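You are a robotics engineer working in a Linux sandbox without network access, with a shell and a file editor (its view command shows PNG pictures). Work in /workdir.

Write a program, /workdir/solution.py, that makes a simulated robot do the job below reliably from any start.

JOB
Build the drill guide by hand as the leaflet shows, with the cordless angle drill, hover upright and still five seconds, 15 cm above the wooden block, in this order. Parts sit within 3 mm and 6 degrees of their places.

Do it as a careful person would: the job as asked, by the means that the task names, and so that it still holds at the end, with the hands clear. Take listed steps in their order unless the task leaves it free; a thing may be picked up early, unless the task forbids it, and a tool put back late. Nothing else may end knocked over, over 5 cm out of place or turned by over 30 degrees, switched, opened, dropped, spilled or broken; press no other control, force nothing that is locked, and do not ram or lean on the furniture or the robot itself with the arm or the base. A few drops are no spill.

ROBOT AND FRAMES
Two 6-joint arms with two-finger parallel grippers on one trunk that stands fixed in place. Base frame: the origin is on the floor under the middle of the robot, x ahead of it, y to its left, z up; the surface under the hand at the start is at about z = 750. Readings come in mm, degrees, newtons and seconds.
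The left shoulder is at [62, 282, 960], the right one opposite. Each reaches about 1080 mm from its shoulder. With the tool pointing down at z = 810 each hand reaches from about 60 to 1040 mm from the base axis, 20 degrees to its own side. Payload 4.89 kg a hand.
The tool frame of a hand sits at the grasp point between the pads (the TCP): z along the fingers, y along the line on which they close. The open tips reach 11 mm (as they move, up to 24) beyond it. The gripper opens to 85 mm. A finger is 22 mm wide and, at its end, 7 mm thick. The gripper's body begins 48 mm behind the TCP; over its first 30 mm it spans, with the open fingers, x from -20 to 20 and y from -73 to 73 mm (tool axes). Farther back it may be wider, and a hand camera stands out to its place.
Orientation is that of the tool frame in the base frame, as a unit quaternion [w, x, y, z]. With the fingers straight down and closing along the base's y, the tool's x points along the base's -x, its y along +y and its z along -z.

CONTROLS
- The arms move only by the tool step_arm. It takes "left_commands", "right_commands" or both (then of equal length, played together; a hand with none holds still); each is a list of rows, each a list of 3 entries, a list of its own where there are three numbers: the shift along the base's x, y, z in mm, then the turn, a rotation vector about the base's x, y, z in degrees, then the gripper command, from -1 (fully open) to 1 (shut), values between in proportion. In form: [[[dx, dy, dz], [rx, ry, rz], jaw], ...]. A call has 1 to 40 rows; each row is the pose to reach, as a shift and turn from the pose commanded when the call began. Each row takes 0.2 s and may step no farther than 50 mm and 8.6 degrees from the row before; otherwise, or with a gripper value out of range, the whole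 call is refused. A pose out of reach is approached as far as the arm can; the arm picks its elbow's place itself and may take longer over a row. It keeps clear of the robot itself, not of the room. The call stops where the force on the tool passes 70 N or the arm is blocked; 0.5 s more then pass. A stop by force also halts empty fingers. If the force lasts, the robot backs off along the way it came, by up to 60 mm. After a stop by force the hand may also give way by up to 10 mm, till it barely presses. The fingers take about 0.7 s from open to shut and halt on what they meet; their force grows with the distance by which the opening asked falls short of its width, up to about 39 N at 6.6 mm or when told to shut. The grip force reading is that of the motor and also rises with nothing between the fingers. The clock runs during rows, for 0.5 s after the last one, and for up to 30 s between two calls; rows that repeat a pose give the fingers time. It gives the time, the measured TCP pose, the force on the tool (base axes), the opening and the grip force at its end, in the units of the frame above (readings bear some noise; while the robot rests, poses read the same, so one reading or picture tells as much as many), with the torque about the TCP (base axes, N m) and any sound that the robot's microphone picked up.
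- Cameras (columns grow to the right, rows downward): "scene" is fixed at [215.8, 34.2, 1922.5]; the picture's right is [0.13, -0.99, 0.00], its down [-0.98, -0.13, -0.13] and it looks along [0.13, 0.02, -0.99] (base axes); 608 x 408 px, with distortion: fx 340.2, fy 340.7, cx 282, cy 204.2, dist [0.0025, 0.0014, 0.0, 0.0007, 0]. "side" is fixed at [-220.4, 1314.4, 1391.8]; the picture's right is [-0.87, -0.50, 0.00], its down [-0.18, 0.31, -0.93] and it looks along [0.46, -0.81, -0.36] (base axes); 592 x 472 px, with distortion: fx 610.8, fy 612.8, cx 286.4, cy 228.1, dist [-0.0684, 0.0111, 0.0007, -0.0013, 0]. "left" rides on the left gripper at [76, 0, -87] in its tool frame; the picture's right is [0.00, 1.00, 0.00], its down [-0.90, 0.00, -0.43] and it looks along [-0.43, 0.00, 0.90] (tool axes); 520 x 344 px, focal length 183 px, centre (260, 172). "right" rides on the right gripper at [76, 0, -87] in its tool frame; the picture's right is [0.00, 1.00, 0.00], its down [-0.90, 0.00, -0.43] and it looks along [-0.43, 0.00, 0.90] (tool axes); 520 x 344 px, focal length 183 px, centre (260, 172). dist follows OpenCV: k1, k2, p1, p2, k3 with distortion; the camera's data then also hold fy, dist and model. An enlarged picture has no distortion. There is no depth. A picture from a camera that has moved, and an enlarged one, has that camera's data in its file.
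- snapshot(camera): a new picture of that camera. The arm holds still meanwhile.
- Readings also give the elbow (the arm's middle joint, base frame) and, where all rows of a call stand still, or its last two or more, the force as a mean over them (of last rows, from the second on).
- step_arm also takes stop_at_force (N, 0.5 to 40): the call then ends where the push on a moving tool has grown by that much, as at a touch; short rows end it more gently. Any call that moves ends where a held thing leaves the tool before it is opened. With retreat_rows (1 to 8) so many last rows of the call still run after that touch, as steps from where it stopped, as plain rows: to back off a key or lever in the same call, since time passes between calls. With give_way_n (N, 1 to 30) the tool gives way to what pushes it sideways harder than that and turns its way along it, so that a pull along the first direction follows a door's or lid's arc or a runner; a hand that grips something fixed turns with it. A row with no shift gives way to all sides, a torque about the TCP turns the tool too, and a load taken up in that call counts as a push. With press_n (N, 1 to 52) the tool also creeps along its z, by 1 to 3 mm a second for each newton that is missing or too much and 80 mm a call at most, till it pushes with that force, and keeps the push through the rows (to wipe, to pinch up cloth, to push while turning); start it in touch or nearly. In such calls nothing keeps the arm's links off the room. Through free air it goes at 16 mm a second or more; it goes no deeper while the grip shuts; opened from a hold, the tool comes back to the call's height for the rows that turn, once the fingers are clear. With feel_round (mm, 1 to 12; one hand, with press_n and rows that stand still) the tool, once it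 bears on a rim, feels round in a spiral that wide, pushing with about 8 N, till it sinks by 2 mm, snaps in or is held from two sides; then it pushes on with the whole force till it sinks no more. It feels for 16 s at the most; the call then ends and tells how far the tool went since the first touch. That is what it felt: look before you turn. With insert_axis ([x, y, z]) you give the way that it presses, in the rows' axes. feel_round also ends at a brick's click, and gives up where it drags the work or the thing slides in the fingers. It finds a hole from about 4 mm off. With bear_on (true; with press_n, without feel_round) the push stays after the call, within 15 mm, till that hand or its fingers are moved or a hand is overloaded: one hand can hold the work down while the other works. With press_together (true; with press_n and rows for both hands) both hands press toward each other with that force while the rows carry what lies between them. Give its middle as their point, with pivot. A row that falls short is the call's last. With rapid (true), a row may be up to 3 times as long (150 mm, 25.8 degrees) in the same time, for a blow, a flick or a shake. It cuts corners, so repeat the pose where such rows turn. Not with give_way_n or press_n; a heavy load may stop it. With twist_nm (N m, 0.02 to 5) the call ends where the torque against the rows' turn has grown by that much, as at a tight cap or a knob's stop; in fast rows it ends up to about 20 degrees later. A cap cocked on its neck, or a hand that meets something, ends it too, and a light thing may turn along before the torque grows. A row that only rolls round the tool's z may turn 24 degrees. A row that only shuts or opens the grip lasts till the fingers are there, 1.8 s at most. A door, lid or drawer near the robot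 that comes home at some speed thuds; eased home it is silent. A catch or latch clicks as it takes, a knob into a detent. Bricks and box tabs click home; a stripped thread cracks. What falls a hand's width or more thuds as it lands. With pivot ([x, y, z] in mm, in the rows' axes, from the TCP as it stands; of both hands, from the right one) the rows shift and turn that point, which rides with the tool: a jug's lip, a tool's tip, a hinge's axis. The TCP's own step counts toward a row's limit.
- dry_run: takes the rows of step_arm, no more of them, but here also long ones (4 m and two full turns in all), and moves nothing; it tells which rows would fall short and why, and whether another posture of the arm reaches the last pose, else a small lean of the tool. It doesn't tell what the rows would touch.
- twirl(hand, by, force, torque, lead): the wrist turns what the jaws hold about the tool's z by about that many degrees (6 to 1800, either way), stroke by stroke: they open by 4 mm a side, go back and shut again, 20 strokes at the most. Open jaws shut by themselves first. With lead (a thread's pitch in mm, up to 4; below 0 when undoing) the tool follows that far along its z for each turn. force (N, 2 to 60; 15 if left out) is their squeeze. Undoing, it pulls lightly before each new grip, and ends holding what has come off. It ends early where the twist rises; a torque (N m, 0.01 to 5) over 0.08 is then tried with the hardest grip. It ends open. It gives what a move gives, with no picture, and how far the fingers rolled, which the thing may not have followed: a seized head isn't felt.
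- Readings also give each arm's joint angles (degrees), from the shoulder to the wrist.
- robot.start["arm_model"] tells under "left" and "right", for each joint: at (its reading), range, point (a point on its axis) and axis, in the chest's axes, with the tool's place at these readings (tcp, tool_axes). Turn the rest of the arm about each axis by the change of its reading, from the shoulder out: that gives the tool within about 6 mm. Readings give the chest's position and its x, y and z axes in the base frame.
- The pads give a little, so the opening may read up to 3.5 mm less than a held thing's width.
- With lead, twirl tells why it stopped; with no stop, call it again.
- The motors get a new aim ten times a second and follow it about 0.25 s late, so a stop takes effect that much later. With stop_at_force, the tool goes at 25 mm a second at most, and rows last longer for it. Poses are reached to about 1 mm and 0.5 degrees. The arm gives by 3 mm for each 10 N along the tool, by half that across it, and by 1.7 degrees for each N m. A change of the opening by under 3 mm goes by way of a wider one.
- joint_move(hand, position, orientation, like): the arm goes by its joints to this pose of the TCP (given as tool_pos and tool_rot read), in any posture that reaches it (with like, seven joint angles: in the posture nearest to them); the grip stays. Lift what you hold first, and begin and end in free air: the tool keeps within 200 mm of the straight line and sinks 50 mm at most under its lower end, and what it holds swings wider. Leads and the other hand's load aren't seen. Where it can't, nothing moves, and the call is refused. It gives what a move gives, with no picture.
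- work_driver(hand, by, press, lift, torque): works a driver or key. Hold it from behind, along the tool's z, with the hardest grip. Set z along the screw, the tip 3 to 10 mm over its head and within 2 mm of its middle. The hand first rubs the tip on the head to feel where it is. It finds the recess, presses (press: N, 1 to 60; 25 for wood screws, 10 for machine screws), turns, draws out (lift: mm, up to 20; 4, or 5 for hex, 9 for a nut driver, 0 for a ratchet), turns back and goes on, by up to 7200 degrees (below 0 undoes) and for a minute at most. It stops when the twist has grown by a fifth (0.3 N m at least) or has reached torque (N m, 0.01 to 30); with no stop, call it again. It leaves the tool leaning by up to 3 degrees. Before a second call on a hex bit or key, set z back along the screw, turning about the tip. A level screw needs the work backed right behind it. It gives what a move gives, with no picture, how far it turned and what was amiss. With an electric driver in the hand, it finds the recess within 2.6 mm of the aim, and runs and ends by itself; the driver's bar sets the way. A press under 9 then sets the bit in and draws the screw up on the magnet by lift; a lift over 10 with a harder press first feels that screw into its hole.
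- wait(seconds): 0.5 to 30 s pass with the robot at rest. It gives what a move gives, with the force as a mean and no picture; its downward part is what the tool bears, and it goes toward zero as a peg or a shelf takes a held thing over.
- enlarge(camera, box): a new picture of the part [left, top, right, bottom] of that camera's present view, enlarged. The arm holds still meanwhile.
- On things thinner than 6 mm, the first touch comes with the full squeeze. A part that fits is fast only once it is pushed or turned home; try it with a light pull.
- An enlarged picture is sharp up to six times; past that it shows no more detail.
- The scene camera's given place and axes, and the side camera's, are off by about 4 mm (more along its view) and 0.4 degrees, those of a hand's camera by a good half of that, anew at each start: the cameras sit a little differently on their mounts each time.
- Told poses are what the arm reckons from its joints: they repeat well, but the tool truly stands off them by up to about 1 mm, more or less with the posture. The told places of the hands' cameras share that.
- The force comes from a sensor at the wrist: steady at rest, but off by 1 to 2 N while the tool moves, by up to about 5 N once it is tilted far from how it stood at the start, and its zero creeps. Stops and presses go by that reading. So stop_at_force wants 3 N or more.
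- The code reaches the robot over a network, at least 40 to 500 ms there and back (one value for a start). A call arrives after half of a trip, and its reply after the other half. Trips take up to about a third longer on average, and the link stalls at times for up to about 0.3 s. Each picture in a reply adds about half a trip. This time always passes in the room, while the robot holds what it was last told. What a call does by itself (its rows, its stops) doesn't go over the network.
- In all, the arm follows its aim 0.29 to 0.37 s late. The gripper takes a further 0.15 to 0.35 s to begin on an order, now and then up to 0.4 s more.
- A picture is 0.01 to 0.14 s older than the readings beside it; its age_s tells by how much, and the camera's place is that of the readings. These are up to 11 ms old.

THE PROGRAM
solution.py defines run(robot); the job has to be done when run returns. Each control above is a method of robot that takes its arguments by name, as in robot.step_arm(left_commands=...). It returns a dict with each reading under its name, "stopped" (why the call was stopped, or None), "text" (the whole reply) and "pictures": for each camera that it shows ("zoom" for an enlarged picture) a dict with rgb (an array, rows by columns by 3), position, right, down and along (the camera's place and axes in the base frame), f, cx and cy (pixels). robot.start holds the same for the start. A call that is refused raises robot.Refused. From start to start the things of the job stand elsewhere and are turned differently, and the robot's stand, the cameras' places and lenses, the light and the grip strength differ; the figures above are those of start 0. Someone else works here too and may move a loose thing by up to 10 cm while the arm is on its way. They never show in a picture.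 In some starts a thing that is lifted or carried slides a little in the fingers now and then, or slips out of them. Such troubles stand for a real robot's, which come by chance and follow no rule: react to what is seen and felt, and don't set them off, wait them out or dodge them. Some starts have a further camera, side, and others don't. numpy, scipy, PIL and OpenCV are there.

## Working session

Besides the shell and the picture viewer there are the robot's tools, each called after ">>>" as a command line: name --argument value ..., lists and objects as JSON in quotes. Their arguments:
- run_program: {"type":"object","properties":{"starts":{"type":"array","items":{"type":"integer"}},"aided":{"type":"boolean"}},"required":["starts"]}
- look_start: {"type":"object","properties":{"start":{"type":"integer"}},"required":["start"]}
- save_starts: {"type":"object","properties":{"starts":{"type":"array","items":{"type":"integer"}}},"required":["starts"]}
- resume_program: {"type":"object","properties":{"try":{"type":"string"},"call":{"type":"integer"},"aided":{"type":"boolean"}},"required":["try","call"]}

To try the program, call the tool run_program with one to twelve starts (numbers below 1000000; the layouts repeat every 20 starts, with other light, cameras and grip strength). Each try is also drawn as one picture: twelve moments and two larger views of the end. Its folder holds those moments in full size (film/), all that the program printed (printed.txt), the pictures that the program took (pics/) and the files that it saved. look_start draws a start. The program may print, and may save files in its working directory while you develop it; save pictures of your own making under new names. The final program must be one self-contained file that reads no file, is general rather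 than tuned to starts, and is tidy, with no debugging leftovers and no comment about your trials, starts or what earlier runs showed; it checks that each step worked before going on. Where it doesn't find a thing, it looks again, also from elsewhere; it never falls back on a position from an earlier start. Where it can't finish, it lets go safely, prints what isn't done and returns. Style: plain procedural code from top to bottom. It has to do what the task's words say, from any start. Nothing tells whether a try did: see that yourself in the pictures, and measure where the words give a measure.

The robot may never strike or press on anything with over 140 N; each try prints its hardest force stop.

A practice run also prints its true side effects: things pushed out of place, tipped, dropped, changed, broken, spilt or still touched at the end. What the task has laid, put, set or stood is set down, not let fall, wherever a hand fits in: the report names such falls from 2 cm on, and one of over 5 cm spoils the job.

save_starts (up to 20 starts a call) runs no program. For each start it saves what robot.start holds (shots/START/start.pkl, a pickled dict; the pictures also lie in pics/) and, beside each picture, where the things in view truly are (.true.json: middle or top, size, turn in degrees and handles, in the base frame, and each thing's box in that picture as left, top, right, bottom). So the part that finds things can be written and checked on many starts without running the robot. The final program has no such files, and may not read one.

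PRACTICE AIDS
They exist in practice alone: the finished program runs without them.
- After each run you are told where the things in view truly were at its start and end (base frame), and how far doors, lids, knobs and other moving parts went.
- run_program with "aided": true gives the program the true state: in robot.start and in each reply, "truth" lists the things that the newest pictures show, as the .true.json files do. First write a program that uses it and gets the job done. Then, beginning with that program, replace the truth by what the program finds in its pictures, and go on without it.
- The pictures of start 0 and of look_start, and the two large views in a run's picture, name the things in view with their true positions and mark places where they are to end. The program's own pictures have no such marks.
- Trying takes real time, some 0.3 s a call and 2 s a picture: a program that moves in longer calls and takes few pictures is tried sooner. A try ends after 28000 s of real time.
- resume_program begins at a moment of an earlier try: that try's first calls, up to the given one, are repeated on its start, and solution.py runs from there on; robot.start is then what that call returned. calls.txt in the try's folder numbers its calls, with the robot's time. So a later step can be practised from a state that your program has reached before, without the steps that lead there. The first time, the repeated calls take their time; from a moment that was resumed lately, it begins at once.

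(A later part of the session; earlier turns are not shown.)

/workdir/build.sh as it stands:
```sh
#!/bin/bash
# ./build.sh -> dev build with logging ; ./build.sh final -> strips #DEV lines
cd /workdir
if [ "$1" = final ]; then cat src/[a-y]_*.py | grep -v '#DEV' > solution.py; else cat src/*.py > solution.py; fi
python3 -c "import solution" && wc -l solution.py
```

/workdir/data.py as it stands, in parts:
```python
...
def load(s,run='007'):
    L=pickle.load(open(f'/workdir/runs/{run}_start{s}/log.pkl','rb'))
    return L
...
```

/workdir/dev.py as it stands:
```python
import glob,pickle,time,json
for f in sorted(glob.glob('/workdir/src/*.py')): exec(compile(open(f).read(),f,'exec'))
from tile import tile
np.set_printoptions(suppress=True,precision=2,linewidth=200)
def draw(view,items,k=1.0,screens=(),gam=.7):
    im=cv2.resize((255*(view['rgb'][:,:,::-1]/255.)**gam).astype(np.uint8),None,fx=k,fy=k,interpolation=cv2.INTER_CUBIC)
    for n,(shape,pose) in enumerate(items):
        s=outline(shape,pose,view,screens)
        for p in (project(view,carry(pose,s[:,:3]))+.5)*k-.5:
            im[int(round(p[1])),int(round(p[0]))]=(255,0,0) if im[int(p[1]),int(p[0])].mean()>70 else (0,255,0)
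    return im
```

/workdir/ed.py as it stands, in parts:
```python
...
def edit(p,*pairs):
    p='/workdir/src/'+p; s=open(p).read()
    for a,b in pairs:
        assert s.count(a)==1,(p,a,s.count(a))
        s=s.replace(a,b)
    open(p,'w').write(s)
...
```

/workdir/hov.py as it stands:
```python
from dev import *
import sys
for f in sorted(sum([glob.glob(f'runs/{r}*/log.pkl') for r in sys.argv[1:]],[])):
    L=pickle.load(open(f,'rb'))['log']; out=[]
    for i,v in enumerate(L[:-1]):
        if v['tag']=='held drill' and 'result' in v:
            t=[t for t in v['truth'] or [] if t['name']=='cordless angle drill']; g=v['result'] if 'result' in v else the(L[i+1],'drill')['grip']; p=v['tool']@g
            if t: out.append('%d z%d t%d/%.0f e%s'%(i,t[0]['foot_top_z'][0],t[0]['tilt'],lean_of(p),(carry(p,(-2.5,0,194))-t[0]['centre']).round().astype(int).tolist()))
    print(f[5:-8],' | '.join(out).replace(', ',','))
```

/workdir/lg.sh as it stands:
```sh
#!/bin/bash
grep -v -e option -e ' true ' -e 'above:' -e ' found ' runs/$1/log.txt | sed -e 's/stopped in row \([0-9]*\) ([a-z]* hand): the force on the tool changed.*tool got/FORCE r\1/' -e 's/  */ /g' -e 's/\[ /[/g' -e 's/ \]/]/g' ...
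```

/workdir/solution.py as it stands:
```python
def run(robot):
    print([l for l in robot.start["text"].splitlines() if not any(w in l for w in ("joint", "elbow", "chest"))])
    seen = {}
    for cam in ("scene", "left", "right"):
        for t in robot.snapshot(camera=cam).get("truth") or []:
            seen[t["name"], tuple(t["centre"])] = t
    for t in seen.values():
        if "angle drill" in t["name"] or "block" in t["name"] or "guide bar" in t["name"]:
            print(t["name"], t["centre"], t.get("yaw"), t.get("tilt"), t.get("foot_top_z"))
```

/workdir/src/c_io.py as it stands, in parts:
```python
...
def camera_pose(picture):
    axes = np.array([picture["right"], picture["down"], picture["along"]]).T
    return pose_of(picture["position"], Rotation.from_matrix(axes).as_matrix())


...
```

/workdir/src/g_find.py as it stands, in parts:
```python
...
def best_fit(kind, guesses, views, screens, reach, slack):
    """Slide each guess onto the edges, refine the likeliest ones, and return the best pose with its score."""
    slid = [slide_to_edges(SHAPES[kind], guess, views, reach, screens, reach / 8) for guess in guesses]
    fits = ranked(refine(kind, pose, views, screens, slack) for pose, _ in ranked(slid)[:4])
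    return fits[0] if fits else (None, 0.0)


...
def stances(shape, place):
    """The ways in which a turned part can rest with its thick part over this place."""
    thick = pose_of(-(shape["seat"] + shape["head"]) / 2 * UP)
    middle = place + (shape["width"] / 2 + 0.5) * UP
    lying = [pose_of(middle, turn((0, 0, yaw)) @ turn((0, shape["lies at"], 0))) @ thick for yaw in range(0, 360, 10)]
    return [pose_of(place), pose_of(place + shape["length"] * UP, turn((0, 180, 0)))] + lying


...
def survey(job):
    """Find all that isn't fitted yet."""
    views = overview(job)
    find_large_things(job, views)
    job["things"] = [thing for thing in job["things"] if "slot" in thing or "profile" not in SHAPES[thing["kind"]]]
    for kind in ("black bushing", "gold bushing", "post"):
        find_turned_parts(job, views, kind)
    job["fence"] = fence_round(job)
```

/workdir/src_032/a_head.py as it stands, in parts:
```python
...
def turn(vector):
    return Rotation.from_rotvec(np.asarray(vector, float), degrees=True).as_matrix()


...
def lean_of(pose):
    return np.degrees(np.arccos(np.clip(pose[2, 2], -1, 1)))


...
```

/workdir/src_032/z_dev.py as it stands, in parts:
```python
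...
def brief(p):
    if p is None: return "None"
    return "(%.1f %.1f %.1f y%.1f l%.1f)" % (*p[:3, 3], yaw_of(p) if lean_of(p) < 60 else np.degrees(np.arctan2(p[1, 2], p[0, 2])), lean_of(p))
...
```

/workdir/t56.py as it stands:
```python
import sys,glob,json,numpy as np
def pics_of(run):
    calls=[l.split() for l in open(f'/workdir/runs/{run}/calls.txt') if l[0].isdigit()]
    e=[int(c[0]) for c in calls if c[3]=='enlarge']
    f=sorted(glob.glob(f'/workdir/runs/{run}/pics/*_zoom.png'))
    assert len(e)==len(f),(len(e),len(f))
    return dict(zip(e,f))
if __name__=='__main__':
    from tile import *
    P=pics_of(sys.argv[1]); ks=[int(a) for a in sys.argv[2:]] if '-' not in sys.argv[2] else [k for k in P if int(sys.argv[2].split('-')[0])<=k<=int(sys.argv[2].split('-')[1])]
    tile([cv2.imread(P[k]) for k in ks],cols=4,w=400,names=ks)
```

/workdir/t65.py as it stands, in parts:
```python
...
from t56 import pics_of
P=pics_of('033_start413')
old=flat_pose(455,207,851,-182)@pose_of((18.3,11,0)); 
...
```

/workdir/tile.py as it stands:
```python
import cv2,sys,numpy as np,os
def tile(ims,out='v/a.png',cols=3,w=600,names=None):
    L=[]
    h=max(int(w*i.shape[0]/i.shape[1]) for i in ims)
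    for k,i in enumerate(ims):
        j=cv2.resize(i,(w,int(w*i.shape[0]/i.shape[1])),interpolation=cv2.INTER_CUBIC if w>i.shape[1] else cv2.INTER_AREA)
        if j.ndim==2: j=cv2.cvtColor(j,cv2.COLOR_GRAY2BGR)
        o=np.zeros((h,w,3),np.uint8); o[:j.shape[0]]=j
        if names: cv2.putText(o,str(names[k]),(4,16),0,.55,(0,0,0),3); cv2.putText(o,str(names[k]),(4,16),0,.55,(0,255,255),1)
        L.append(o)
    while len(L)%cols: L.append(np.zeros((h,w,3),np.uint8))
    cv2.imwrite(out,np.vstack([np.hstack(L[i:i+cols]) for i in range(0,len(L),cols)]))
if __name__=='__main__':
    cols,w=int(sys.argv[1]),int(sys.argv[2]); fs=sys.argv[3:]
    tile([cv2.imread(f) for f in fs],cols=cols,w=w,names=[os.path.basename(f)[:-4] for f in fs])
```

```bash
cd /workdir && ./build.sh final >/dev/null; cat src/h_grip.py; ./lg.sh 034_start431 | grep -B6 -A1 "TROUBLE" | cut -c1-170 | head -70
```

```text
# ---------------------------------------------------------------- choosing a grip

def grip_pose(tip_place, axes, width):
    return pose_of(np.asarray(tip_place) - fingertip(width) * axes[:, 2], axes)


def turned_part_grips(shape, lying, aboves, pasts):
    """Grips on the thick part: tool pose in the part's frame, width held, gap a side before closing, cost.

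    The pads come down to a height above the shoulder, and reach a distance past the axis.
    """
    grips, width, along = [], shape["width"], np.linspace(shape["seat"], shape["head"], 25)
    spins = [flat_pose(0, 0, 0, spin) for spin in range(0, 360, 180 if lying else 15)]
    pitches = range(0, 91, 15) if lying else (0, 15, 30, 45, 65)
    for sense, pitch, above, past in itertools.product((-1, 1), pitches, aboves, pasts):
        sine, cosine = np.sin(np.radians(pitch)), np.cos(np.radians(pitch))
        tip = (sense * (11 * cosine - past), 0, shape["seat"] + above + 11 * sine)
        tool = grip_pose(tip, turn((0, 180 + sense * pitch, 0)), width)
        on_pad = carry(np.linalg.inv(tool), along[:, None] * UP)
        held = np.ptp(along) * np.mean((np.abs(on_pad[:, 0]) < 11) & (on_pad[:, 2] < fingertip(width)))
        cost = pitch / 30 + 0.3 * max(10 - held, 0) + 0.8 * (above < 0) + 0.15 * (max(pasts) - past)
        if held > 4:
            grips += [(spin @ tool, width, gap, cost + extra) for spin in spins for gap, extra in ((8, 0), (4, 1))]
    return grips


def bar_grips():
    grips = []
    for along, spin, pitch, roll, depth in itertools.product((0, -19, 19, -38, 38), (0, 180), (0, -20, 20),
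                                                             (0, -8, 8), (12, 9.5, 7, 5)):
        axes = turn((roll, 0, 0)) @ turn((0, 0, spin)) @ turn((0, 180 + pitch, 0))
        tool = grip_pose((along, 0, 7 - depth), axes, 36)
        cost = abs(along) / 25 + abs(pitch) / 15 + abs(roll) / 6 + (12 - depth) ** 2 / 14
        grips += [(tool, 36.0, gap, cost + extra) for gap, extra in ((7, 0), (3, 1))]
    return grips


def end_to_end_grips(shape):
    """Grips on a lying part that close along its axis."""
    grips = []
    for spin, pitch, past in itertools.product((-90, 90), range(-45, 46, 15), (2, 3.5, 5, 6.5, 8)):
        leaning = turn((0, 90 - shape["lies at"], 0)) @ turn((0, 0, pitch))
        tip = shape["length"] / 2 * UP + leaning @ (past, pitch / 9, 0)
        tool = grip_pose(tip, leaning @ turn((0, 90, 0)) @ turn((0, 0, spin)), shape["length"])
        grips.append((tool, shape["length"], 5, 4 + abs(pitch) / 30 + (8 - past) / 3))
    return grips


def drill_grips():
    """Grips round the handle, well below the trigger: from behind or from either side, and if need be askew."""
    grips, sides = [], ((0, 37.0), (90, 50.0), (-90, 50.0))
    for (spin, width), skew, dip, flip in itertools.product(sides, (0, -11, 11, -22, 22), (0, 10, 20, 30), (0, 180)):
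        axes = turn((0, 0, spin + skew)) @ turn((0, 90 + dip, 0)) @ turn((0, 0, flip))
        tool = grip_pose(HANDLE[:3, 3] + 123 * UP + HANDLE_DEPTH * axes[:, 2], axes, width)
        grips.append((tool, width, 16, 0.5 * (spin != 0) + abs(skew) / 3 + dip / 60))
    return grips


def grips_for(thing, goal):
    """A part that is to stand must be gripped from its head's side; one that is to lie may be gripped any way."""
    if thing["kind"] in ("drill", "bar"):
        return drill_grips() if thing["kind"] == "drill" else bar_grips()
    shape, lying = SHAPES[thing["kind"]], is_lying(thing["pose"])
    reaches = ((2.5, -3), (6, 7.5, 9)) if lying else ((1,), (9, 5.5)) if is_lying(goal) else ((2.5,), (11, 8, 5.5))
    grips = turned_part_grips(shape, lying, *reaches)
    if is_lying(goal):
        over = pose_of((shape["seat"] + shape["head"]) * UP, turn((180, 0, 0)))
        grips += [(over @ tool, *rest) for tool, *rest in grips] + (end_to_end_grips(shape) if lying else [])
    return grips


def spins_of(kind):
    """The turns about its own axis that leave a thing as good as the same."""
    return [flat_pose(0, 0, 0, spin) for spin in range(0, 360, {"drill": 360, "bar": 180}.get(kind, 15))]


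def cost_of_arriving(job, hand, thing, tools, width):
    """The cost of letting go at each of these tool poses, come to from above and left along the fingers."""
    solids, cost = others(job, thing), np.zeros(len(tools))
    for share, back, up, gap in ((1, 0, 0, RELEASE_GAP), (0.3, STAND_OFF, 0, RELEASE_GAP), (0.3, 0, 50, 0)):
        free = np.isfinite(cost)
        poses = pose_of(up * UP) @ tools[free] @ pose_of(-back * UP)
        cost[free] += share * crowding(job, hand, poses, solids, width + 2 * gap)
    return cost


def short_of_seat(thing, grip):
    """How far above its seat a part must be let go, if the pads reach below its shoulder."""
    shape = SHAPES[thing["kind"]]
    if "seat" not in shape:
        return 0.0
    pads = carry(np.linalg.inv(grip), corners(hand_solids(shape["width"])[0]))
    return max(shape["seat"] + 1.2 - pads[:, 2].min(), 0.0)


def cost_of_taking(job, hand, thing, tools, width, gap):
    """The cost of coming to each of these tool poses along the fingers, closing them there, and lifting."""
    rest = others(job, thing)
    in_the_way = others(job) if thing["kind"] == "drill" else rest
    cost = np.zeros(len(tools))
    for share, back, up, is_open in ((1, 0, 0, True), (0.2, STAND_OFF / 3, 0, True), (0.3, STAND_OFF, 0, True),
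                                     (0.2, 0, 0, False), (0.3, 0, 40, False)):
        free = np.isfinite(cost)
        poses = pose_of(up * UP) @ tools[free] @ pose_of(-back * UP)
        cost[free] += share * crowding(job, hand, poses, in_the_way if is_open else rest, width + 2 * gap * is_open)
    return cost


def choose_grip(job, hand, thing, goals):
    """The best plan by which this hand can take the thing and bring it to one of the goals.

    A goal has a pose, a cost and, if it is a seat in the guide, a slot.
    """
    tools, widths, gaps, cost = (np.array(column) for column in zip(*grips_for(thing, goals[0]["pose"])))
    for width, gap in set(zip(widths, gaps)):
        group = (widths == width) & (gaps == gap)
        cost[group] += cost_of_taking(job, hand, thing, thing["pose"] @ tools[group], width, gap)
        if thing["kind"] == "drill" and job["drill's place"] is not None:
            cost[group] += cost_of_arriving(job, hand, thing, job["drill's place"] @ tools[group], width + gap)
    ends = np.array([goal["pose"] @ spin for goal in goals for spin in spins_of(thing["kind"])])
    best, good_enough, tried = {"cost": np.inf}, np.inf, set()
    for i in np.argsort(cost):
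        if cost[i] >= good_enough:
            break
        apart_from_spin = tuple(np.round([*tools[i, 2], np.hypot(*tools[i, :2, 3])], 2))
        if apart_from_spin in tried:
            continue
        tried.add(apart_from_spin)
        short = short_of_seat(thing, np.linalg.inv(tools[i])) if "slot" in goals[0] else 0.0
        arrival = cost_of_arriving(job, hand, thing, pose_of(short * UP) @ ends @ tools[i], widths[i])
        rest = arrival.reshape(len(goals), -1).min(1) + [goal["cost"] for goal in goals]
        if cost[i] + rest.min() < best["cost"]:
            best = {"thing": thing, "hand": hand, "goal": goals[rest.argmin()], "tool": tools[i], "width": widths[i],
                    "gap": gaps[i], "cost": cost[i] + rest.min()}
            good_enough = cost[i] + 0.3 * arrival.min()
    return best


def places_on_sheet(job):
    places = GROUND[::8, ::8].reshape(-1, 3) + job["sheet"] * UP
    return places[inside_sheet(job, places) > 90]


def stopovers(job, kind):
    """Goals on the open sheet for a part that can't be fitted in one grip: standing, or lying with room at its head."""
    if "profile" not in SHAPES[kind]:
        return []
    solids, places, standing, lying = others(job) + job["fence"], places_on_sheet(job), [], []
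    room = np.minimum(distance_to(solids, places), distance_to(solids, places + 240 * UP) / 2)
    for _ in range(3):
        upright, _, *level = stances(SHAPES[kind], places[room.argmax()])
        standing, lying = standing + [upright], lying + level[::4]
        room = np.minimum(room, np.linalg.norm(places - places[room.argmax()], axis=1) / 2)
    lying.sort(key=lambda pose: 60 * pose[:2, 2] @ unit(pose[:2, 3])
               - min(distance_to(solids, carry(pose, 200 * UP) + 200 * UP), 150))
    return [[{"pose": pose, "cost": cost} for pose in poses]
            for poses, cost in ((standing, 5.0), (lying[:6], 12.0), (lying[6:], 25.0))]


def places_aside(job, drill):
    """Goals at which the drill can stand for a while, far from the loose parts and the guide."""
    busy = np.array([thing["pose"][:3, 3] for thing in job["things"] if thing["kind"] not in ("drill", "board")])
    solids, foot, goals = others(job, drill) + job["fence"], skin([BATTERY], 15), []
    for place, yaw in itertools.product(places_on_sheet(job), (0, -35, 35)):
        pose = flat_pose(*place, yaw_of(drill["pose"]) + yaw)
        if gap_between(pose, drill["pose"])[0] > 150 and distance_to(solids, carry(pose, foot)).min() > 15:
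            goals.append({"pose": pose, "cost": 2000 / np.linalg.norm(busy - place, axis=1).min() + abs(yaw) / 100})
    require(goals, "there is no room to set the drill aside")
    return sorted(goals, key=lambda goal: goal["cost"])[:300]


def choose_plan(job, things, goal_lists):
    """Which of these things to take, how, and where to. With no way to do it, only a thing and a hand near it."""
    best, lowest = {"thing": things[0], "hand": "left" if things[0]["pose"][1, 3] > 0 else "right"}, np.inf
    for goals, thing, hand in itertools.product(goal_lists, things, (job["hand"], other_hand(job["hand"]))):
        extra = ((hand != job["hand"]) + 0.7 * (thing.get("measured by") != hand)
                 + 0.8 * job["failed"].count((thing["kind"], hand)))
        if extra + goals[0]["cost"] < lowest:
            plan = choose_grip(dict(job, alone=True), hand, thing, goals)
            say(job, "   option", thing["kind"], thing["pose"][:3, 3], hand, extra, round(plan["cost"], 2))  #DEV
            if plan["cost"] + extra < lowest:
                best, lowest = plan, plan["cost"] + extra
    return best


def obstacle_to(job, things, goal_lists):
    """The loose part or the drill that must go before one of these things can be gripped, or None."""
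    home = job["drill's place"]
    drill_at_home = home is None or gap_between(the(job, "drill")["pose"], home)[0] < 100
    near = [(gap_between(thing["pose"], things[0]["pose"])[0], thing) for thing in job["things"]
            if "profile" in SHAPES[thing["kind"]] or thing["kind"] == "drill" and drill_at_home]
    near = [thing for distance, thing in sorted(near, key=lambda pair: pair[0])
            if distance < 300 and "slot" not in thing and not among(thing, things)]
    if len(job["failed"]) > 3 and among(the(job, "drill"), near):
        return the(job, "drill")
    for count in range(len(near) + 1):
        rest = [thing for thing in job["things"] if not among(thing, near[:count])]
        if "tool" in choose_plan(dict(job, things=rest), things, goal_lists):
            return near[count - 1] if count else None
    return None


def choose_shove(job, hand, thing):
    """Where shut fingertips begin and end a short push that moves a thing toward open room."""
    body, rest = skin(solids_of(thing), 6), others(job, thing)
    middle = np.r_[body[:, :2].mean(0), body[:, 2].min() + 4]
    headings = yaw_of(the(job, "block")["pose"]) + np.arange(0, 360, 15)
    strokes, cost = [], []
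    for way in (turn((0, 0, heading))[:, 0] for heading in headings):
        rear = middle + ((body - middle) @ way).min() * way
        if distance_to(rest, body + 20 * way + 3 * UP).min() < -2:
            continue
        room = min(distance_to(rest, middle + 45 * way + 20 * UP), 60)
        for spin, pitch, aside in itertools.product(headings[::2], (0, -25, 25), (0, -12, 12)):
            tip = rear + aside * np.cross(UP, way) + abs(pitch) / 5 * UP
            tool = grip_pose(tip, turn((0, 0, spin)) @ turn((0, 180 + pitch, 0)), 0)
            strokes.append([shifted(tool, ahead * way) for ahead in (-19, -4, 11)])
            cost.append(abs(pitch) / 25 + abs(aside) / 12 + 2 * abs(tool[:3, 0] @ way) - room / 10)
    require(strokes, "the %s is hemmed in" % thing["kind"])
    strokes = np.array(strokes)
    for poses, solids in ((strokes[:, 0] @ pose_of(-STAND_OFF * UP), others(job)), (strokes[:, 0], others(job)),
                          (strokes[:, 1], rest), (strokes[:, 2], rest)):
        cost = cost + 0.3 * crowding(job, hand, poses, solids, 0)
    require(np.isfinite(cost.min()), "no hand can get at the " + thing["kind"])
    return strokes[cost.argmin(), ::2]


 169 #37 take post left z [-0. -0. -1.] in part [0. 0. -1.] w 22 gap 8 cost 0.9 to 2
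 181 #38 pre 0.8
 188 #38 width 22.0 36.6 [0.6, 0.6, 0.4]
 188 #39 held [0.1 0.1 0. 0.1 0.1 -0.] 0.69 0.69
 191 #40 held [0.1 -0. 0. 0. 0.1 -0.] 0.73 0.73
 196 #40 stop: stopped in row 12 (left hand): the held thing left the tool; the commanded pose is now the measured one [81.2 0.2] [0.8, -0.8, -0.2] RSS 258
 196 #40 TROUBLE the post slipped out
 214 #46 spot black [610. -177.5 761.32] {} (602.6 -159.1 769.1 y-70.5 l78.8) 0.65
--
 441 #84 held [-0.4 0.7 -0.1 -0.3 -0.5 0.6] 0.61 0.65
 444 #85 held [-0.1 0. -0. -0.1 -0.1 0.1] 0.51 0.58
 449 #86 held [-0.1 0. -0. -0.3 -0.3 0.5] 0.67 0.67
 452 #86 stop: FORCE r10 [5.5 0.4] [0.4, 0.8, 0.3]
 454 #86 stop: FORCE r4 [29.5 0.4] [0.3, 0.8, -0.1]
 454 #86 down: miss [0.3 0.07 17.46] [0.3, 0.8, -0.1] before 0.3
 454 #86 TROUBLE the black slipped out
 462 #87 held [0.1 -0. 0.1 -0. 0. 0.] 0.09 0.18
```

```bash
cd /workdir && cat > t66.py <<'EOF'
from dev import *
from t56 import pics_of
P=pics_of('033_start413')
for k in (220,222,226,245,247):
    f=P[k]; c=json.load(open(f.replace('.png','.json')))
    view={'rgb':cv2.imread(f)[:,:,::-1].copy(),'f':c['f'],'centre':np.array([c['cx'],c['cy']])-.5,'pose':camera_pose(c),'screens':[]}
    p,s=best_fit('gold bushing',stances(SHAPES['gold bushing'],np.array([497,134,762.])),[view],[],14,0.1); print(k,brief(p),round(s,2))
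EOF
python t66.py; grep -h "loose \(gold\|black\)" runs/0[23]*/log.txt | grep -o "bushing ([^)]*) 0.[4-9]" | grep -o " l[0-9.]*" | awk '{v=substr($1,2)+0; if (v>45) printf "%d ", v}'
```

```text
220 (469.2 131.8 770.6 y-10.3 l88.8) 0.67
222 (469.9 134.5 769.5 y-10.4 l85.6) 0.53
226 (472.1 131.9 771.7 y-8.8 l91.1) 0.83
245 (463.8 138.4 767.3 y-13.0 l79.8) 0.61
247 (464.0 140.9 767.4 y-14.2 l80.0) 0.67
78 79 79 79 78 79 79 78 
```

```bash
cd /workdir && cat > e72.py <<'EOF'
from ed import *
edit('h_grip.py',
('''def end_to_end_grips(shape):
    """Grips on a lying part that close along its axis."""''','''def end_to_end_grips(shape, lean):
    """Level grips on a lying part that close along its length."""'''),
('turn((0, 90 - shape["lies at"], 0)) @ turn((0, 0, pitch))','turn((0, 90 - lean, 0)) @ turn((0, 0, pitch))'),
('''        grips += [(over @ tool, *rest) for tool, *rest in grips] + (end_to_end_grips(shape) if lying else [])
''','''        grips += [(over @ tool, *rest) for tool, *rest in grips]
        grips += end_to_end_grips(shape, lean_of(thing["pose"])) if lying else []
'''))
EOF
python e72.py && ./build.sh && tail -n 3 solution.py
```

```text
2047 solution.py
        else: p = pose_of(c) @ pose_of((0, 0, -SHAPES[kind]["length"] / 2))
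        out.append({"kind": kind, "pose": p, "misses": [], "t": t})
    return out
```

>>> run_program --starts '[419,413,116,439,436,447]' --aided true

```text
start 419: the program ran to its end; ended at 525 s after 221 calls; force stops 0; side effects: none; picture: runs/041_start419/film.png
truly, at the start (base frame, mm): guide post middle [511.0, -99.0, 799.0], turned -90.0 degrees; guide post middle [563.0, -37.0, 799.0], turned -170.0 degrees; guide bar middle [349.0, -132.0, 785.0], turned 88.0 degrees; gold drill bushing middle [511.0, -24.0, 779.0], turned 63.0 degrees; black drill bushing middle [609.0, 16.0, 779.0], turned 69.0 degrees; gold drill bushing middle [575.0, -129.0, 779.0], turned 83.0 degrees; cordless angle drill middle [728.0, -88.0, 956.0], turned -65.0 degrees; wooden block middle [556.0, 108.0, 806.0], turned 90.0 degrees; gold drill bit middle [755.0, -145.0, 1074.0], turned -36.0 degrees; drill chuck middle [737.0, -106.0, 1074.0], turned to -0.0 degrees (shut 0.0, open 360.0); drill direction switch middle [725.0, -80.0, 974.0], slid to -0.0 (shut -5.0, open 5.0); drill trigger middle [730.0, -92.0, 941.0], slid to -0.0 (shut 0.0, open 7.0); bar clamp middle [424.0, 205.0, 681.0], turned 152.0 degrees; guide parts board middle [385.0, -160.0, 781.0], turned -90.0 degrees; plywood sheet middle [582.0, -109.0, 756.0], turned 90.0 degrees; two amp-hour battery pack middle [729.0, -90.0, 798.0], turned -65.0 degrees
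truly, at the end (base frame, mm): guide post middle [650.0, 120.0, 858.0], turned -60.0 degrees; guide post middle [498.0, 120.0, 858.0], turned -155.0 degrees; guide bar middle [575.0, 120.0, 878.0], turned 180.0 degrees; gold drill bushing middle [613.0, 120.0, 880.0], turned 138.0 degrees; black drill bushing middle [575.0, 121.0, 880.0], turned 113.0 degrees; gold drill bushing middle [537.0, 121.0, 880.0], turned 112.0 degrees; cordless angle drill middle [730.0, -87.0, 956.0], turned -65.0 degrees; wooden block middle [556.0, 108.0, 806.0], turned 90.0 degrees; drill guide leaflet middle [552.0, 502.0, 883.0], turned -90.0 degrees
truly, parts that move: drill chuck turns from 0 (shut) to 360 (open) degrees: -0 at the start, -0 to -0 on the way, 0 at the end; drill direction switch slides from -5 (shut) to 5 (open) mm: -0 at the start, -0 to -0 on the way, 0 at the end; drill trigger slides from 0 (shut) to 7 (open) mm: -0 at the start, -0 to -0 on the way, -0 at the end; sliding clamp jaw slides from 0 (shut) to 135 (open) mm: 41.7 at the start, 41.7 to 41.7 on the way, 41.7 at the end; clamp pump lever turns from 0 (shut) to 19 (open) degrees: -0 at the start, -0 to -0 on the way, -0 at the end
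The guide is built, and the drill has hovered over the block.

start 413: the program ran to its end; ended at 583 s after 220 calls; force stops 0; side effects: none; picture: runs/041_start413/film.png
truly, at the start (base frame, mm): guide post middle [382.0, -163.0, 799.0], turned 73.0 degrees; guide post middle [427.0, 12.0, 799.0], turned -45.0 degrees; guide bar middle [262.0, -35.0, 779.0], turned 95.0 degrees; gold drill bushing middle [560.0, 116.0, 779.0], turned -50.0 degrees; black drill bushing middle [494.0, 122.0, 779.0], turned 124.0 degrees; gold drill bushing middle [467.0, -12.0, 779.0], turned -173.0 degrees; cordless angle drill middle [678.0, 62.0, 956.0], turned -65.0 degrees; wooden block middle [455.0, 207.0, 806.0], turned -92.0 degrees; drill chuck middle [687.0, 44.0, 1074.0], turned to -0.0 degrees (shut 0.0, open 360.0); gold drill bit middle [705.0, 5.0, 1074.0], turned -34.0 degrees; drill direction switch middle [675.0, 70.0, 974.0], slid to -0.0 (shut -5.0, open 5.0); drill trigger middle [680.0, 58.0, 941.0], slid to -0.0 (shut 0.0, open 7.0); bar clamp middle [374.0, 355.0, 681.0], turned 152.0 degrees; two amp-hour battery pack middle [679.0, 60.0, 798.0], turned -65.0 degrees; plywood sheet middle [532.0, 41.0, 756.0], turned 90.0 degrees
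truly, at the end (base frame, mm): guide post middle [361.0, 198.0, 858.0], turned 101.0 degrees; guide post middle [513.0, 192.0, 858.0], turned 44.0 degrees; guide bar middle [437.0, 194.0, 878.0], turned -2.0 degrees; gold drill bushing middle [399.0, 195.0, 880.0], turned -82.0 degrees; black drill bushing middle [437.0, 194.0, 880.0], turned 123.0 degrees; gold drill bushing middle [475.0, 193.0, 880.0], turned -144.0 degrees; cordless angle drill middle [679.0, 64.0, 956.0], turned -65.0 degrees; wooden block middle [455.0, 207.0, 806.0], turned -92.0 degrees; drill guide leaflet middle [510.0, 657.0, 883.0], turned -100.0 degrees
truly, parts that move: drill chuck turns from 0 (shut) to 360 (open) degrees: -0 at the start, -0 to -0 on the way, 0 at the end; drill direction switch slides from -5 (shut) to 5 (open) mm: -0 at the start, -0 to -0 on the way, 0 at the end; drill trigger slides from 0 (shut) to 7 (open) mm: -0 at the start, -0 to -0 on the way, -0 at the end; sliding clamp jaw slides from 0 (shut) to 135 (open) mm: 41.7 at the start, 41.7 to 41.7 on the way, 41.7 at the end
The guide is built, and the drill has hovered over the block.

start 116: the program ran to its end; ended at 599 s after 252 calls; force stops 0; side effects: none; picture: runs/041_start116/film.png
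truly, at the start (base frame, mm): guide post middle [548.0, -105.0, 799.0], turned 8.0 degrees; guide post middle [402.0, 43.0, 799.0], turned -157.0 degrees; guide bar middle [300.0, -110.0, 785.0], turned -90.0 degrees; gold drill bushing middle [591.0, -74.0, 779.0], turned 146.0 degrees; black drill bushing middle [421.0, -48.0, 779.0], turned 98.0 degrees; gold drill bushing middle [509.0, -104.0, 779.0], turned 76.0 degrees; cordless angle drill middle [678.0, -38.0, 956.0], turned -65.0 degrees; wooden block middle [506.0, 158.0, 806.0], turned 90.0 degrees; gold drill bit middle [705.0, -95.0, 1074.0], turned -36.0 degrees; drill chuck middle [687.0, -56.0, 1074.0], turned to -0.0 degrees (shut 0.0, open 360.0); drill direction switch middle [675.0, -30.0, 974.0], slid to -0.0 (shut -5.0, open 5.0); drill trigger middle [680.0, -42.0, 941.0], slid to -0.0 (shut 0.0, open 7.0); bar clamp middle [374.0, 255.0, 681.0], turned 152.0 degrees; guide parts board middle [335.0, -110.0, 781.0], turned -90.0 degrees; plywood sheet middle [532.0, -59.0, 756.0], turned 90.0 degrees
truly, at the end (base frame, mm): guide post middle [601.0, 169.0, 858.0], turned 23.0 degrees; guide post middle [449.0, 169.0, 858.0], turned -88.0 degrees; guide bar middle [525.0, 169.0, 878.0], turned 0.0 degrees; gold drill bushing middle [563.0, 169.0, 880.0], turned 149.0 degrees; black drill bushing middle [525.0, 170.0, 880.0], turned 89.0 degrees; gold drill bushing middle [487.0, 170.0, 880.0], turned -106.0 degrees; cordless angle drill middle [680.0, -38.0, 956.0], turned -65.0 degrees; wooden block middle [507.0, 158.0, 806.0], turned 90.0 degrees; drill guide leaflet middle [531.0, 558.0, 883.0], turned -96.0 degrees
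truly, parts that move: drill chuck turns from 0 (shut) to 360 (open) degrees: -0 at the start, -0 to -0 on the way, 0 at the end; drill direction switch slides from -5 (shut) to 5 (open) mm: -0 at the start, -0 to -0 on the way, 0 at the end; drill trigger slides from 0 (shut) to 7 (open) mm: -0 at the start, -0 to -0 on the way, -0 at the end; sliding clamp jaw slides from 0 (shut) to 135 (open) mm: 41.7 at the start, 41.7 to 41.7 on the way, 41.7 at the end
Trouble: the post slipped out
The guide is built, and the drill has hovered over the block.

start 439: the program ran to its end; ended at 592 s after 221 calls; force stops 0; side effects: none; picture: runs/041_start439/film.png
truly, at the start (base frame, mm): guide post middle [511.0, -99.0, 799.0], turned -90.0 degrees; guide post middle [563.0, -37.0, 799.0], turned -170.0 degrees; guide bar middle [349.0, -132.0, 785.0], turned 88.0 degrees; gold drill bushing middle [511.0, -24.0, 779.0], turned 63.0 degrees; black drill bushing middle [609.0, 16.0, 779.0], turned 69.0 degrees; gold drill bushing middle [575.0, -129.0, 779.0], turned 83.0 degrees; cordless angle drill middle [728.0, -88.0, 956.0], turned -65.0 degrees; wooden block middle [556.0, 108.0, 806.0], turned 90.0 degrees; gold drill bit middle [755.0, -145.0, 1074.0], turned -36.0 degrees; drill chuck middle [737.0, -106.0, 1074.0], turned to -0.0 degrees (shut 0.0, open 360.0); drill direction switch middle [725.0, -80.0, 974.0], slid to -0.0 (shut -5.0, open 5.0); drill trigger middle [730.0, -92.0, 941.0], slid to -0.0 (shut 0.0, open 7.0); bar clamp middle [424.0, 205.0, 681.0], turned 152.0 degrees; plywood sheet middle [582.0, -109.0, 756.0], turned 90.0 degrees; two amp-hour battery pack middle [729.0, -90.0, 798.0], turned -65.0 degrees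; guide parts board middle [385.0, -160.0, 781.0], turned -90.0 degrees
truly, at the end (base frame, mm): guide post middle [651.0, 119.0, 858.0], turned -60.0 degrees; guide post middle [498.0, 120.0, 858.0], turned -156.0 degrees; guide bar middle [575.0, 120.0, 878.0], turned 180.0 degrees; gold drill bushing middle [613.0, 120.0, 880.0], turned 153.0 degrees; black drill bushing middle [575.0, 120.0, 880.0], turned 114.0 degrees; gold drill bushing middle [537.0, 120.0, 880.0], turned 107.0 degrees; cordless angle drill middle [729.0, -87.0, 956.0], turned -65.0 degrees; wooden block middle [557.0, 108.0, 806.0], turned 90.0 degrees; drill guide leaflet middle [552.0, 502.0, 883.0], turned -90.0 degrees
truly, parts that move: drill chuck turns from 0 (shut) to 360 (open) degrees: -0 at the start, -0 to -0 on the way, 0 at the end; drill direction switch slides from -5 (shut) to 5 (open) mm: -0 at the start, -0 to -0 on the way, 0 at the end; drill trigger slides from 0 (shut) to 7 (open) mm: -0 at the start, -0 to -0 on the way, -0 at the end; sliding clamp jaw slides from 0 (shut) to 135 (open) mm: 41.7 at the start, 41.7 to 41.7 on the way, 41.7 at the end; clamp pump lever turns from 0 (shut) to 19 (open) degrees: -0 at the start, -0 to -0 on the way, -0 at the end
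The guide is built, and the drill has hovered over the block.

start 436: the program ran to its end; ended at 516 s after 220 calls; force stops 0; side effects: none; picture: runs/041_start436/film.png
truly, at the start (base frame, mm): guide post middle [548.0, -105.0, 799.0], turned 8.0 degrees; guide post middle [402.0, 43.0, 799.0], turned -157.0 degrees; guide bar middle [300.0, -110.0, 785.0], turned -90.0 degrees; gold drill bushing middle [591.0, -74.0, 779.0], turned 146.0 degrees; black drill bushing middle [421.0, -48.0, 779.0], turned 98.0 degrees; gold drill bushing middle [509.0, -104.0, 779.0], turned 76.0 degrees; cordless angle drill middle [678.0, -38.0, 956.0], turned -65.0 degrees; wooden block middle [506.0, 158.0, 806.0], turned 90.0 degrees; drill chuck middle [687.0, -56.0, 1074.0], turned to -0.0 degrees (shut 0.0, open 360.0); gold drill bit middle [705.0, -95.0, 1074.0], turned -36.0 degrees; drill direction switch middle [675.0, -30.0, 974.0], slid to -0.0 (shut -5.0, open 5.0); drill trigger middle [680.0, -42.0, 941.0], slid to -0.0 (shut 0.0, open 7.0); bar clamp middle [374.0, 255.0, 681.0], turned 152.0 degrees; two amp-hour battery pack middle [679.0, -40.0, 798.0], turned -65.0 degrees; plywood sheet middle [532.0, -59.0, 756.0], turned 90.0 degrees
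truly, at the end (base frame, mm): guide post middle [600.0, 169.0, 858.0], turned 23.0 degrees; guide post middle [448.0, 170.0, 858.0], turned -142.0 degrees; guide bar middle [525.0, 169.0, 878.0], turned 0.0 degrees; gold drill bushing middle [487.0, 170.0, 880.0], turned 160.0 degrees; black drill bushing middle [525.0, 169.0, 880.0], turned 143.0 degrees; gold drill bushing middle [563.0, 169.0, 880.0], turned 91.0 degrees; cordless angle drill middle [679.0, -38.0, 956.0], turned -66.0 degrees; wooden block middle [507.0, 157.0, 806.0], turned 90.0 degrees; drill guide leaflet middle [531.0, 558.0, 883.0], turned -96.0 degrees
truly, parts that move: drill chuck turns from 0 (shut) to 360 (open) degrees: -0 at the start, -0 to -0 on the way, 0 at the end; drill direction switch slides from -5 (shut) to 5 (open) mm: -0 at the start, -0 to -0 on the way, 0 at the end; drill trigger slides from 0 (shut) to 7 (open) mm: -0 at the start, -0 to -0 on the way, -0 at the end; sliding clamp jaw slides from 0 (shut) to 135 (open) mm: 41.7 at the start, 41.7 to 41.7 on the way, 41.7 at the end
The guide is built, and the drill has hovered over the block.

start 447: the program ran to its end; ended at 907 s after 379 calls; force stops 0; side effects: none; picture: runs/041_start447/film.png
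truly, at the start (base frame, mm): guide post middle [569.0, -184.0, 799.0], turned -144.0 degrees; guide post middle [498.0, -71.0, 799.0], turned 80.0 degrees; guide bar middle [337.0, -13.0, 784.0], turned 119.0 degrees; gold drill bushing middle [534.0, -16.0, 779.0], turned -21.0 degrees; black drill bushing middle [527.0, 110.0, 779.0], turned 16.0 degrees; gold drill bushing middle [669.0, -93.0, 779.0], turned 54.0 degrees; cordless angle drill middle [728.0, 12.0, 956.0], turned -65.0 degrees; wooden block middle [556.0, 208.0, 806.0], turned 90.0 degrees; gold drill bit middle [755.0, -45.0, 1074.0], turned -35.0 degrees; drill chuck middle [737.0, -6.0, 1074.0], turned to -0.0 degrees (shut 0.0, open 360.0); drill direction switch middle [725.0, 20.0, 974.0], slid to -0.0 (shut -5.0, open 5.0); drill trigger middle [730.0, 8.0, 941.0], slid to -0.0 (shut 0.0, open 7.0); bar clamp middle [424.0, 305.0, 681.0], turned 152.0 degrees; plywood sheet middle [582.0, -9.0, 756.0], turned 90.0 degrees; two amp-hour battery pack middle [729.0, 10.0, 798.0], turned -65.0 degrees; guide parts board middle [385.0, -60.0, 781.0], turned -90.0 degrees
truly, at the end (base frame, mm): guide post middle [650.0, 219.0, 858.0], turned -33.0 degrees; guide post middle [498.0, 219.0, 858.0], turned 105.0 degrees; guide bar middle [574.0, 219.0, 878.0], turned 180.0 degrees; gold drill bushing middle [536.0, 220.0, 880.0], turned -75.0 degrees; black drill bushing middle [574.0, 219.0, 880.0], turned 45.0 degrees; gold drill bushing middle [611.0, 219.0, 880.0], turned 112.0 degrees; cordless angle drill middle [729.0, 13.0, 956.0], turned -64.0 degrees; wooden block middle [556.0, 207.0, 806.0], turned 90.0 degrees; drill guide leaflet middle [559.0, 580.0, 883.0], turned -85.0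 degrees
truly, parts that move: drill chuck turns from 0 (shut) to 360 (open) degrees: -0 at the start, -0 to -0 on the way, 0 at the end; drill direction switch slides from -5 (shut) to 5 (open) mm: -0 at the start, -0 to -0 on the way, 0 at the end; drill trigger slides from 0 (shut) to 7 (open) mm: -0 at the start, -0 to -0 on the way, -0 at the end; sliding clamp jaw slides from 0 (shut) to 135 (open) mm: 41.7 at the start, 41.7 to 41.7 on the way, 41.7 at the end; clamp pump lever turns from 0 (shut) to 19 (open) degrees: -0 at the start, -0 to -0 on the way, -0 at the end
Trouble: the post slipped out
Trouble: the post slipped out
Trouble: the gold bushing has been moved
Trouble: the drill has slipped, and needs a new grip
The guide is built, and the drill has hovered over the block.
```

```bash
cd /workdir && python hov.py 041; for s in 419 116 447; do ./lg.sh 041_start$s | grep "spot\|TROUBLE" | cut -c1-110 | head -24; echo; done; grep -h "cal " runs/041_*/log.txt runs/034_*/log.txt | cut -c1-120
```

```text
041_start116 104 z818 t0/1 e[-4,-3,0] | 105 z863 t0/1 e[-4,-2,0] | 106 z1057 t1/1 e[1,0,0] | 107 z1057 t1/1 e[0,0,0] | 108 z869 t0/1 e[-4,-3,0] | 109 z819 t0/1 e[-5,-3,0]
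041_start413 88 z818 t0/1 e[-4,-3,0] | 89 z862 t0/1 e[-4,-2,0] | 90 z1056 t0/0 e[-1,0,0] | 91 z1056 t0/0 e[-1,0,0] | 92 z869 t0/1 e[-4,-3,0] | 93 z819 t0/1 e[-4,-3,0]
041_start419 88 z818 t0/1 e[-3,-3,0] | 89 z862 t0/1 e[-3,-3,0] | 90 z1056 t0/0 e[-2,-4,0] | 91 z1057 t0/1 e[-3,-4,0] | 92 z870 t0/0 e[-3,-3,0] | 93 z819 t0/1 e[-3,-4,-1]
041_start436 88 z818 t0/1 e[-3,-2,0] | 89 z862 t0/1 e[-3,-2,0] | 90 z1056 t1/1 e[0,0,0] | 91 z1056 t1/1 e[1,1,0] | 92 z869 t0/0 e[-3,-2,-1] | 93 z819 t0/1 e[-3,-2,0]
041_start439 88 z818 t0/1 e[-4,-2,0] | 89 z862 t0/0 e[0,1,0] | 90 z1057 t0/1 e[-3,0,0] | 91 z1057 t0/0 e[0,1,0] | 92 z864 t0/1 e[-4,-2,0] | 93 z819 t0/1 e[-4,-2,0]
041_start447 135 z818 t0/1 e[-4,0,0] | 136 z841 t0/1 e[0,2,-2] | 139 z871 t1/1 e[0,2,-1] | 142 z819 t0/1 e[-1,1,-1] | 157 z819 t0/0 e[-2,-2,0] | 158 z862 t0/0 e[-2,-1,0] | 159 z1057 t0/1 e[1,2,0] | 160 z1057 t0/1 e[1,1,0] | 161 z869 t0/1 e[1,2,0] | 162 z819 t0/1 e[-4,0,0]
 114 #25 spot black [610. 15. 761.69] {} (610.8 14.9 761.7) 0.55 0.55
 114 #27 spot gold [512.5 -22.5 761.69] {} (512.0 -23.7 761.7) 0.65 0.65
 114 #29 spot gold [575. -130. 761.69] {} (575.3 -129.2 761.7) 0.67 0.67
 114 #31 spot post [565. -37.5 761.69] {} (563.6 -36.8 761.7) 0.59 0.59
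 114 #33 spot post [512.5 -100. 761.69] {} (511.4 -98.6 761.7) 0.61 0.61

 117 #25 spot black [420. -47.5 761.35] {} (421.0 -46.7 761.4) 0.61 0.61
 117 #27 spot gold [592.5 -75. 761.35] {} (591.2 -73.9 761.3) 0.68 0.68
 117 #29 spot gold [510. -105. 761.35] {} (508.9 -103.3 761.3) 0.6 0.6
 117 #31 spot post [402.5 45. 761.35] {} (402.7 44.5 761.3) 0.54 0.54
 117 #33 spot post [547.5 -107.5 761.35] {} (547.7 -104.6 761.3) 0.52 0.52
 229 #45 TROUBLE the post slipped out
 249 #51 spot black [420. -47.5 761.35] {} (419.8 -46.7 761.4) 0.59 0.59
 249 #53 spot gold [525. -50. 761.35] {} (532.0 -23.8 767.0 y-106.6 l80.2) 0.56 0.56
 249 #55 spot gold [592.5 -75. 761.35] {} (590.0 -74.0 761.3) 0.61 0.61
 249 #57 spot post [400. 42.5 761.35] {} (399.6 44.0 761.3) 0.54 0.54

 113 #25 spot black [525. 112.5 761.72] {} (525.1 112.3 761.7) 0.53 0.53
 113 #27 spot gold [532.5 -12.5 761.72] {} (533.0 -14.2 761.7) 0.61 0.61
 113 #29 spot gold [667.5 -90. 761.72] {} (668.8 -90.7 761.7) 0.71 0.71
 113 #31 spot post [497.5 -70. 761.72] {} (497.3 -69.7 761.7) 0.55 0.55
 113 #33 spot post [570. -182.5 761.72] {} (569.0 -182.5 761.7) 0.64 0.64
 176 #38 TROUBLE the post slipped out
 193 #44 spot black [525. 112.5 761.72] {} (525.8 111.7 761.7) 0.62 0.62
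 193 #46 spot gold [667.5 -90. 761.72] {} (669.2 -91.0 761.7) 0.65 0.65
 193 #48 spot gold [532.5 -10. 761.72] {} (533.5 -14.6 761.7) 0.61 0.61
 193 #50 spot post [570. -185. 761.72] {} (569.5 -182.7 761.7) 0.61 0.61
 193 #52 spot post [545. 52.5 761.72] {} (544.4 52.8 761.7) 0.52 0.52
 258 #56 TROUBLE the post slipped out
 290 #63 spot black [525. 112.5 761.72] {} (524.9 112.3 761.7) 0.53 0.53
 290 #65 spot gold [532.5 -12.5 761.72] {} (532.8 -14.1 761.7) 0.6 0.6
 290 #67 spot gold [665. -90. 761.72] {} (668.6 -90.6 761.7) 0.7 0.7
 290 #69 spot post [542.5 55. 761.72] {} (543.6 55.1 761.7) 0.61 0.61
 290 #71 spot post [570. -182.5 761.72] {} (568.9 -182.3 761.7) 0.62 0.62
 586 #114 TROUBLE the gold has been moved
 606 #120 spot gold [587.5 -60. 762.53] {} (564.3 -51.4 768.0 y-20.6 l79.8) 0.58 0.58
 735 #138 TROUBLE the drill has slipped, and needs a new grip

   59 #12 cal right 7 [ -1.34   0.25  -1.03  -0.05  -0.35   0.4  524.27 169.96 851.43  -0.53] 0.3 0.13
   99 #19 cal left 7 [  0.45  -2.07  -4.75   0.07  -0.14   0.24 524.13 170.57 850.35  -0.37] 0.22 0.09
   66 #12 cal right 7 [  0.11  -0.25  -0.21  -0.03   0.03  -0.   436.36 195.38 851.18 177.98] 0.19 0.09
  110 #19 cal left 7 [  1.78   1.32   1.2    0.38   0.05  -0.31 436.47 196.91 850.39 178.12] 0.26 0.14
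   61 #12 cal right 7 [  2.1   -1.95   2.91  -0.13  -0.31   0.56 575.31 119.07 850.95  -0.73] 0.38 0.17
  100 #19 cal left 7 [  0.11   1.93  -1.73  -0.12  -0.     0.19 573.87 121.06 850.69  -0.32] 0.32 0.16
   60 #12 cal right 7 [  3.31   1.34  -0.03  -0.06  -0.36   0.66 524.42 169.54 850.99  -0.35] 0.23 0.13
   99 #19 cal left 7 [  0.45  -0.55  -3.63   0.05  -0.1    0.19 524.77 169.17 850.57  -0.2 ] 0.28 0.1
   67 #12 cal right 7 [  0.15  -1.52  -4.93  -0.17   0.14  -0.16 574.3  119.8  851.15   0.17] 0.3 0.14
  113 #19 cal left 7 [ -0.97  -0.85  -0.5    0.25   0.15  -0.15 574.13 118.75 850.99   0.01] 0.27 0.09
   57 #12 cal right 6 [ -0.57   0.74  -3.11   0.03   0.4   -0.18 574.29 219.62 851.53   0.54] 0.38 0.16
   97 #19 cal left 7 [ -0.13   1.34  -5.32  -0.12  -0.09   0.23 573.85 220.36 850.72   0.13] 0.32 0.13
   67 #12 cal right 7 [ -0.01  -0.16   0.01   0.03   0.06  -0.03 436.33 195.38 851.   178.01] 0.25 0.1
  110 #19 cal left 7 [  0.83   1.56   1.49   0.48   0.44  -0.73 436.49 196.91 850.19 178.67] 0.37 0.17
   62 #12 cal right 7 [  1.74  -1.92   2.78  -0.12  -0.2    0.46 575.26 119.08 851.22  -0.59] 0.4 0.17
  101 #19 cal left 7 [  0.14   2.2   -1.61  -0.04   0.01   0.09 573.83 121.07 850.58  -0.19] 0.34 0.15
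   66 #12 cal right 7 [   1.15   -0.3    -0.96    0.     -0.18    0.25  686.17  229.9   851.49 -167.04] 0.3 0.13
  109 #19 cal left 7 [  -0.87   -1.39   -3.8    -0.28   -0.26   -0.06  686.66  229.68  850.1  -166.83] 0.24 0.12
   64 #12 cal right 7 [  0.1    0.77  -0.35   0.16   0.07   0.05 524.41  69.4  851.24   0.16] 0.3 0.12
  108 #19 cal left 7 [ -0.12   1.48   3.16  -0.2   -0.11   0.04 524.16  70.21 850.32  -0.07] 0.34 0.12
```

```bash
cd /workdir && ./build.sh final && awk 'length>120' solution.py | wc -l; grep -n "DEV\|say(\|truth\|pickle\|open(\|\"tag\"\|\"log\"" solution.py; python -m pyflakes solution.py 2>&1 | head; python - <<'EOF'
import ast,re
s=open('/workdir/solution.py').read(); t=ast.parse(s)
names=[n.name for n in t.body if isinstance(n,ast.FunctionDef)]+[x.id for n in t.body if isinstance(n,ast.Assign) for x in n.targets if isinstance(x,ast.Name)]
print('unused',[n for n in names if len(re.findall(r'\b'+n+r'\b',s))<2])
print(re.findall(r'\n\n\n\n+',s))
EOF
grep -n "#" solution.py | grep -v "# -----" | cut -c1-150; cp solution.py final_042.py; rm -rf src_042; cp -r src src_042; md5sum solution.py
```

```text
1959 solution.py
0
python3.13: No module named pyflakes
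unused ['run']
[]
15:# The parts in the leaflet's order. Their slots count hole pitches from the middle of the guide.
20:PATIENCE = 10  # failed attempts in a row with no part fitted
22:DOWNWARD = np.diag([-1.0, 1.0, -1.0])  # the tool's axes with the fingers straight down
24:STAND_OFF = 55.0  # how far back along the fingers an approach begins
25:RELEASE_GAP = 5.0  # how far each finger opens to let go
309:PITCH = 38.1  # between the holes of the bar
312:BLOCK_BODY = [box((-195.8, 159.2), (-55.5, 33.5), (-BLOCK_HEIGHT, 0))]  # from the midpoint of its two holes
318:HANDLE_DEPTH = 19.0  # how far the fingertips reach past the handle's middle
813:GROUND = np.dstack([*np.mgrid[100:1200:CELL, -700:700:CELL], np.zeros((440, 560))])  # a grid over the arms' reach
814:COLOURS = {  # lowest and highest brightness, redness and yellowness, as against the plywood's
b73aed9bde84eb0b3f0884d24864a0a1  solution.py
```

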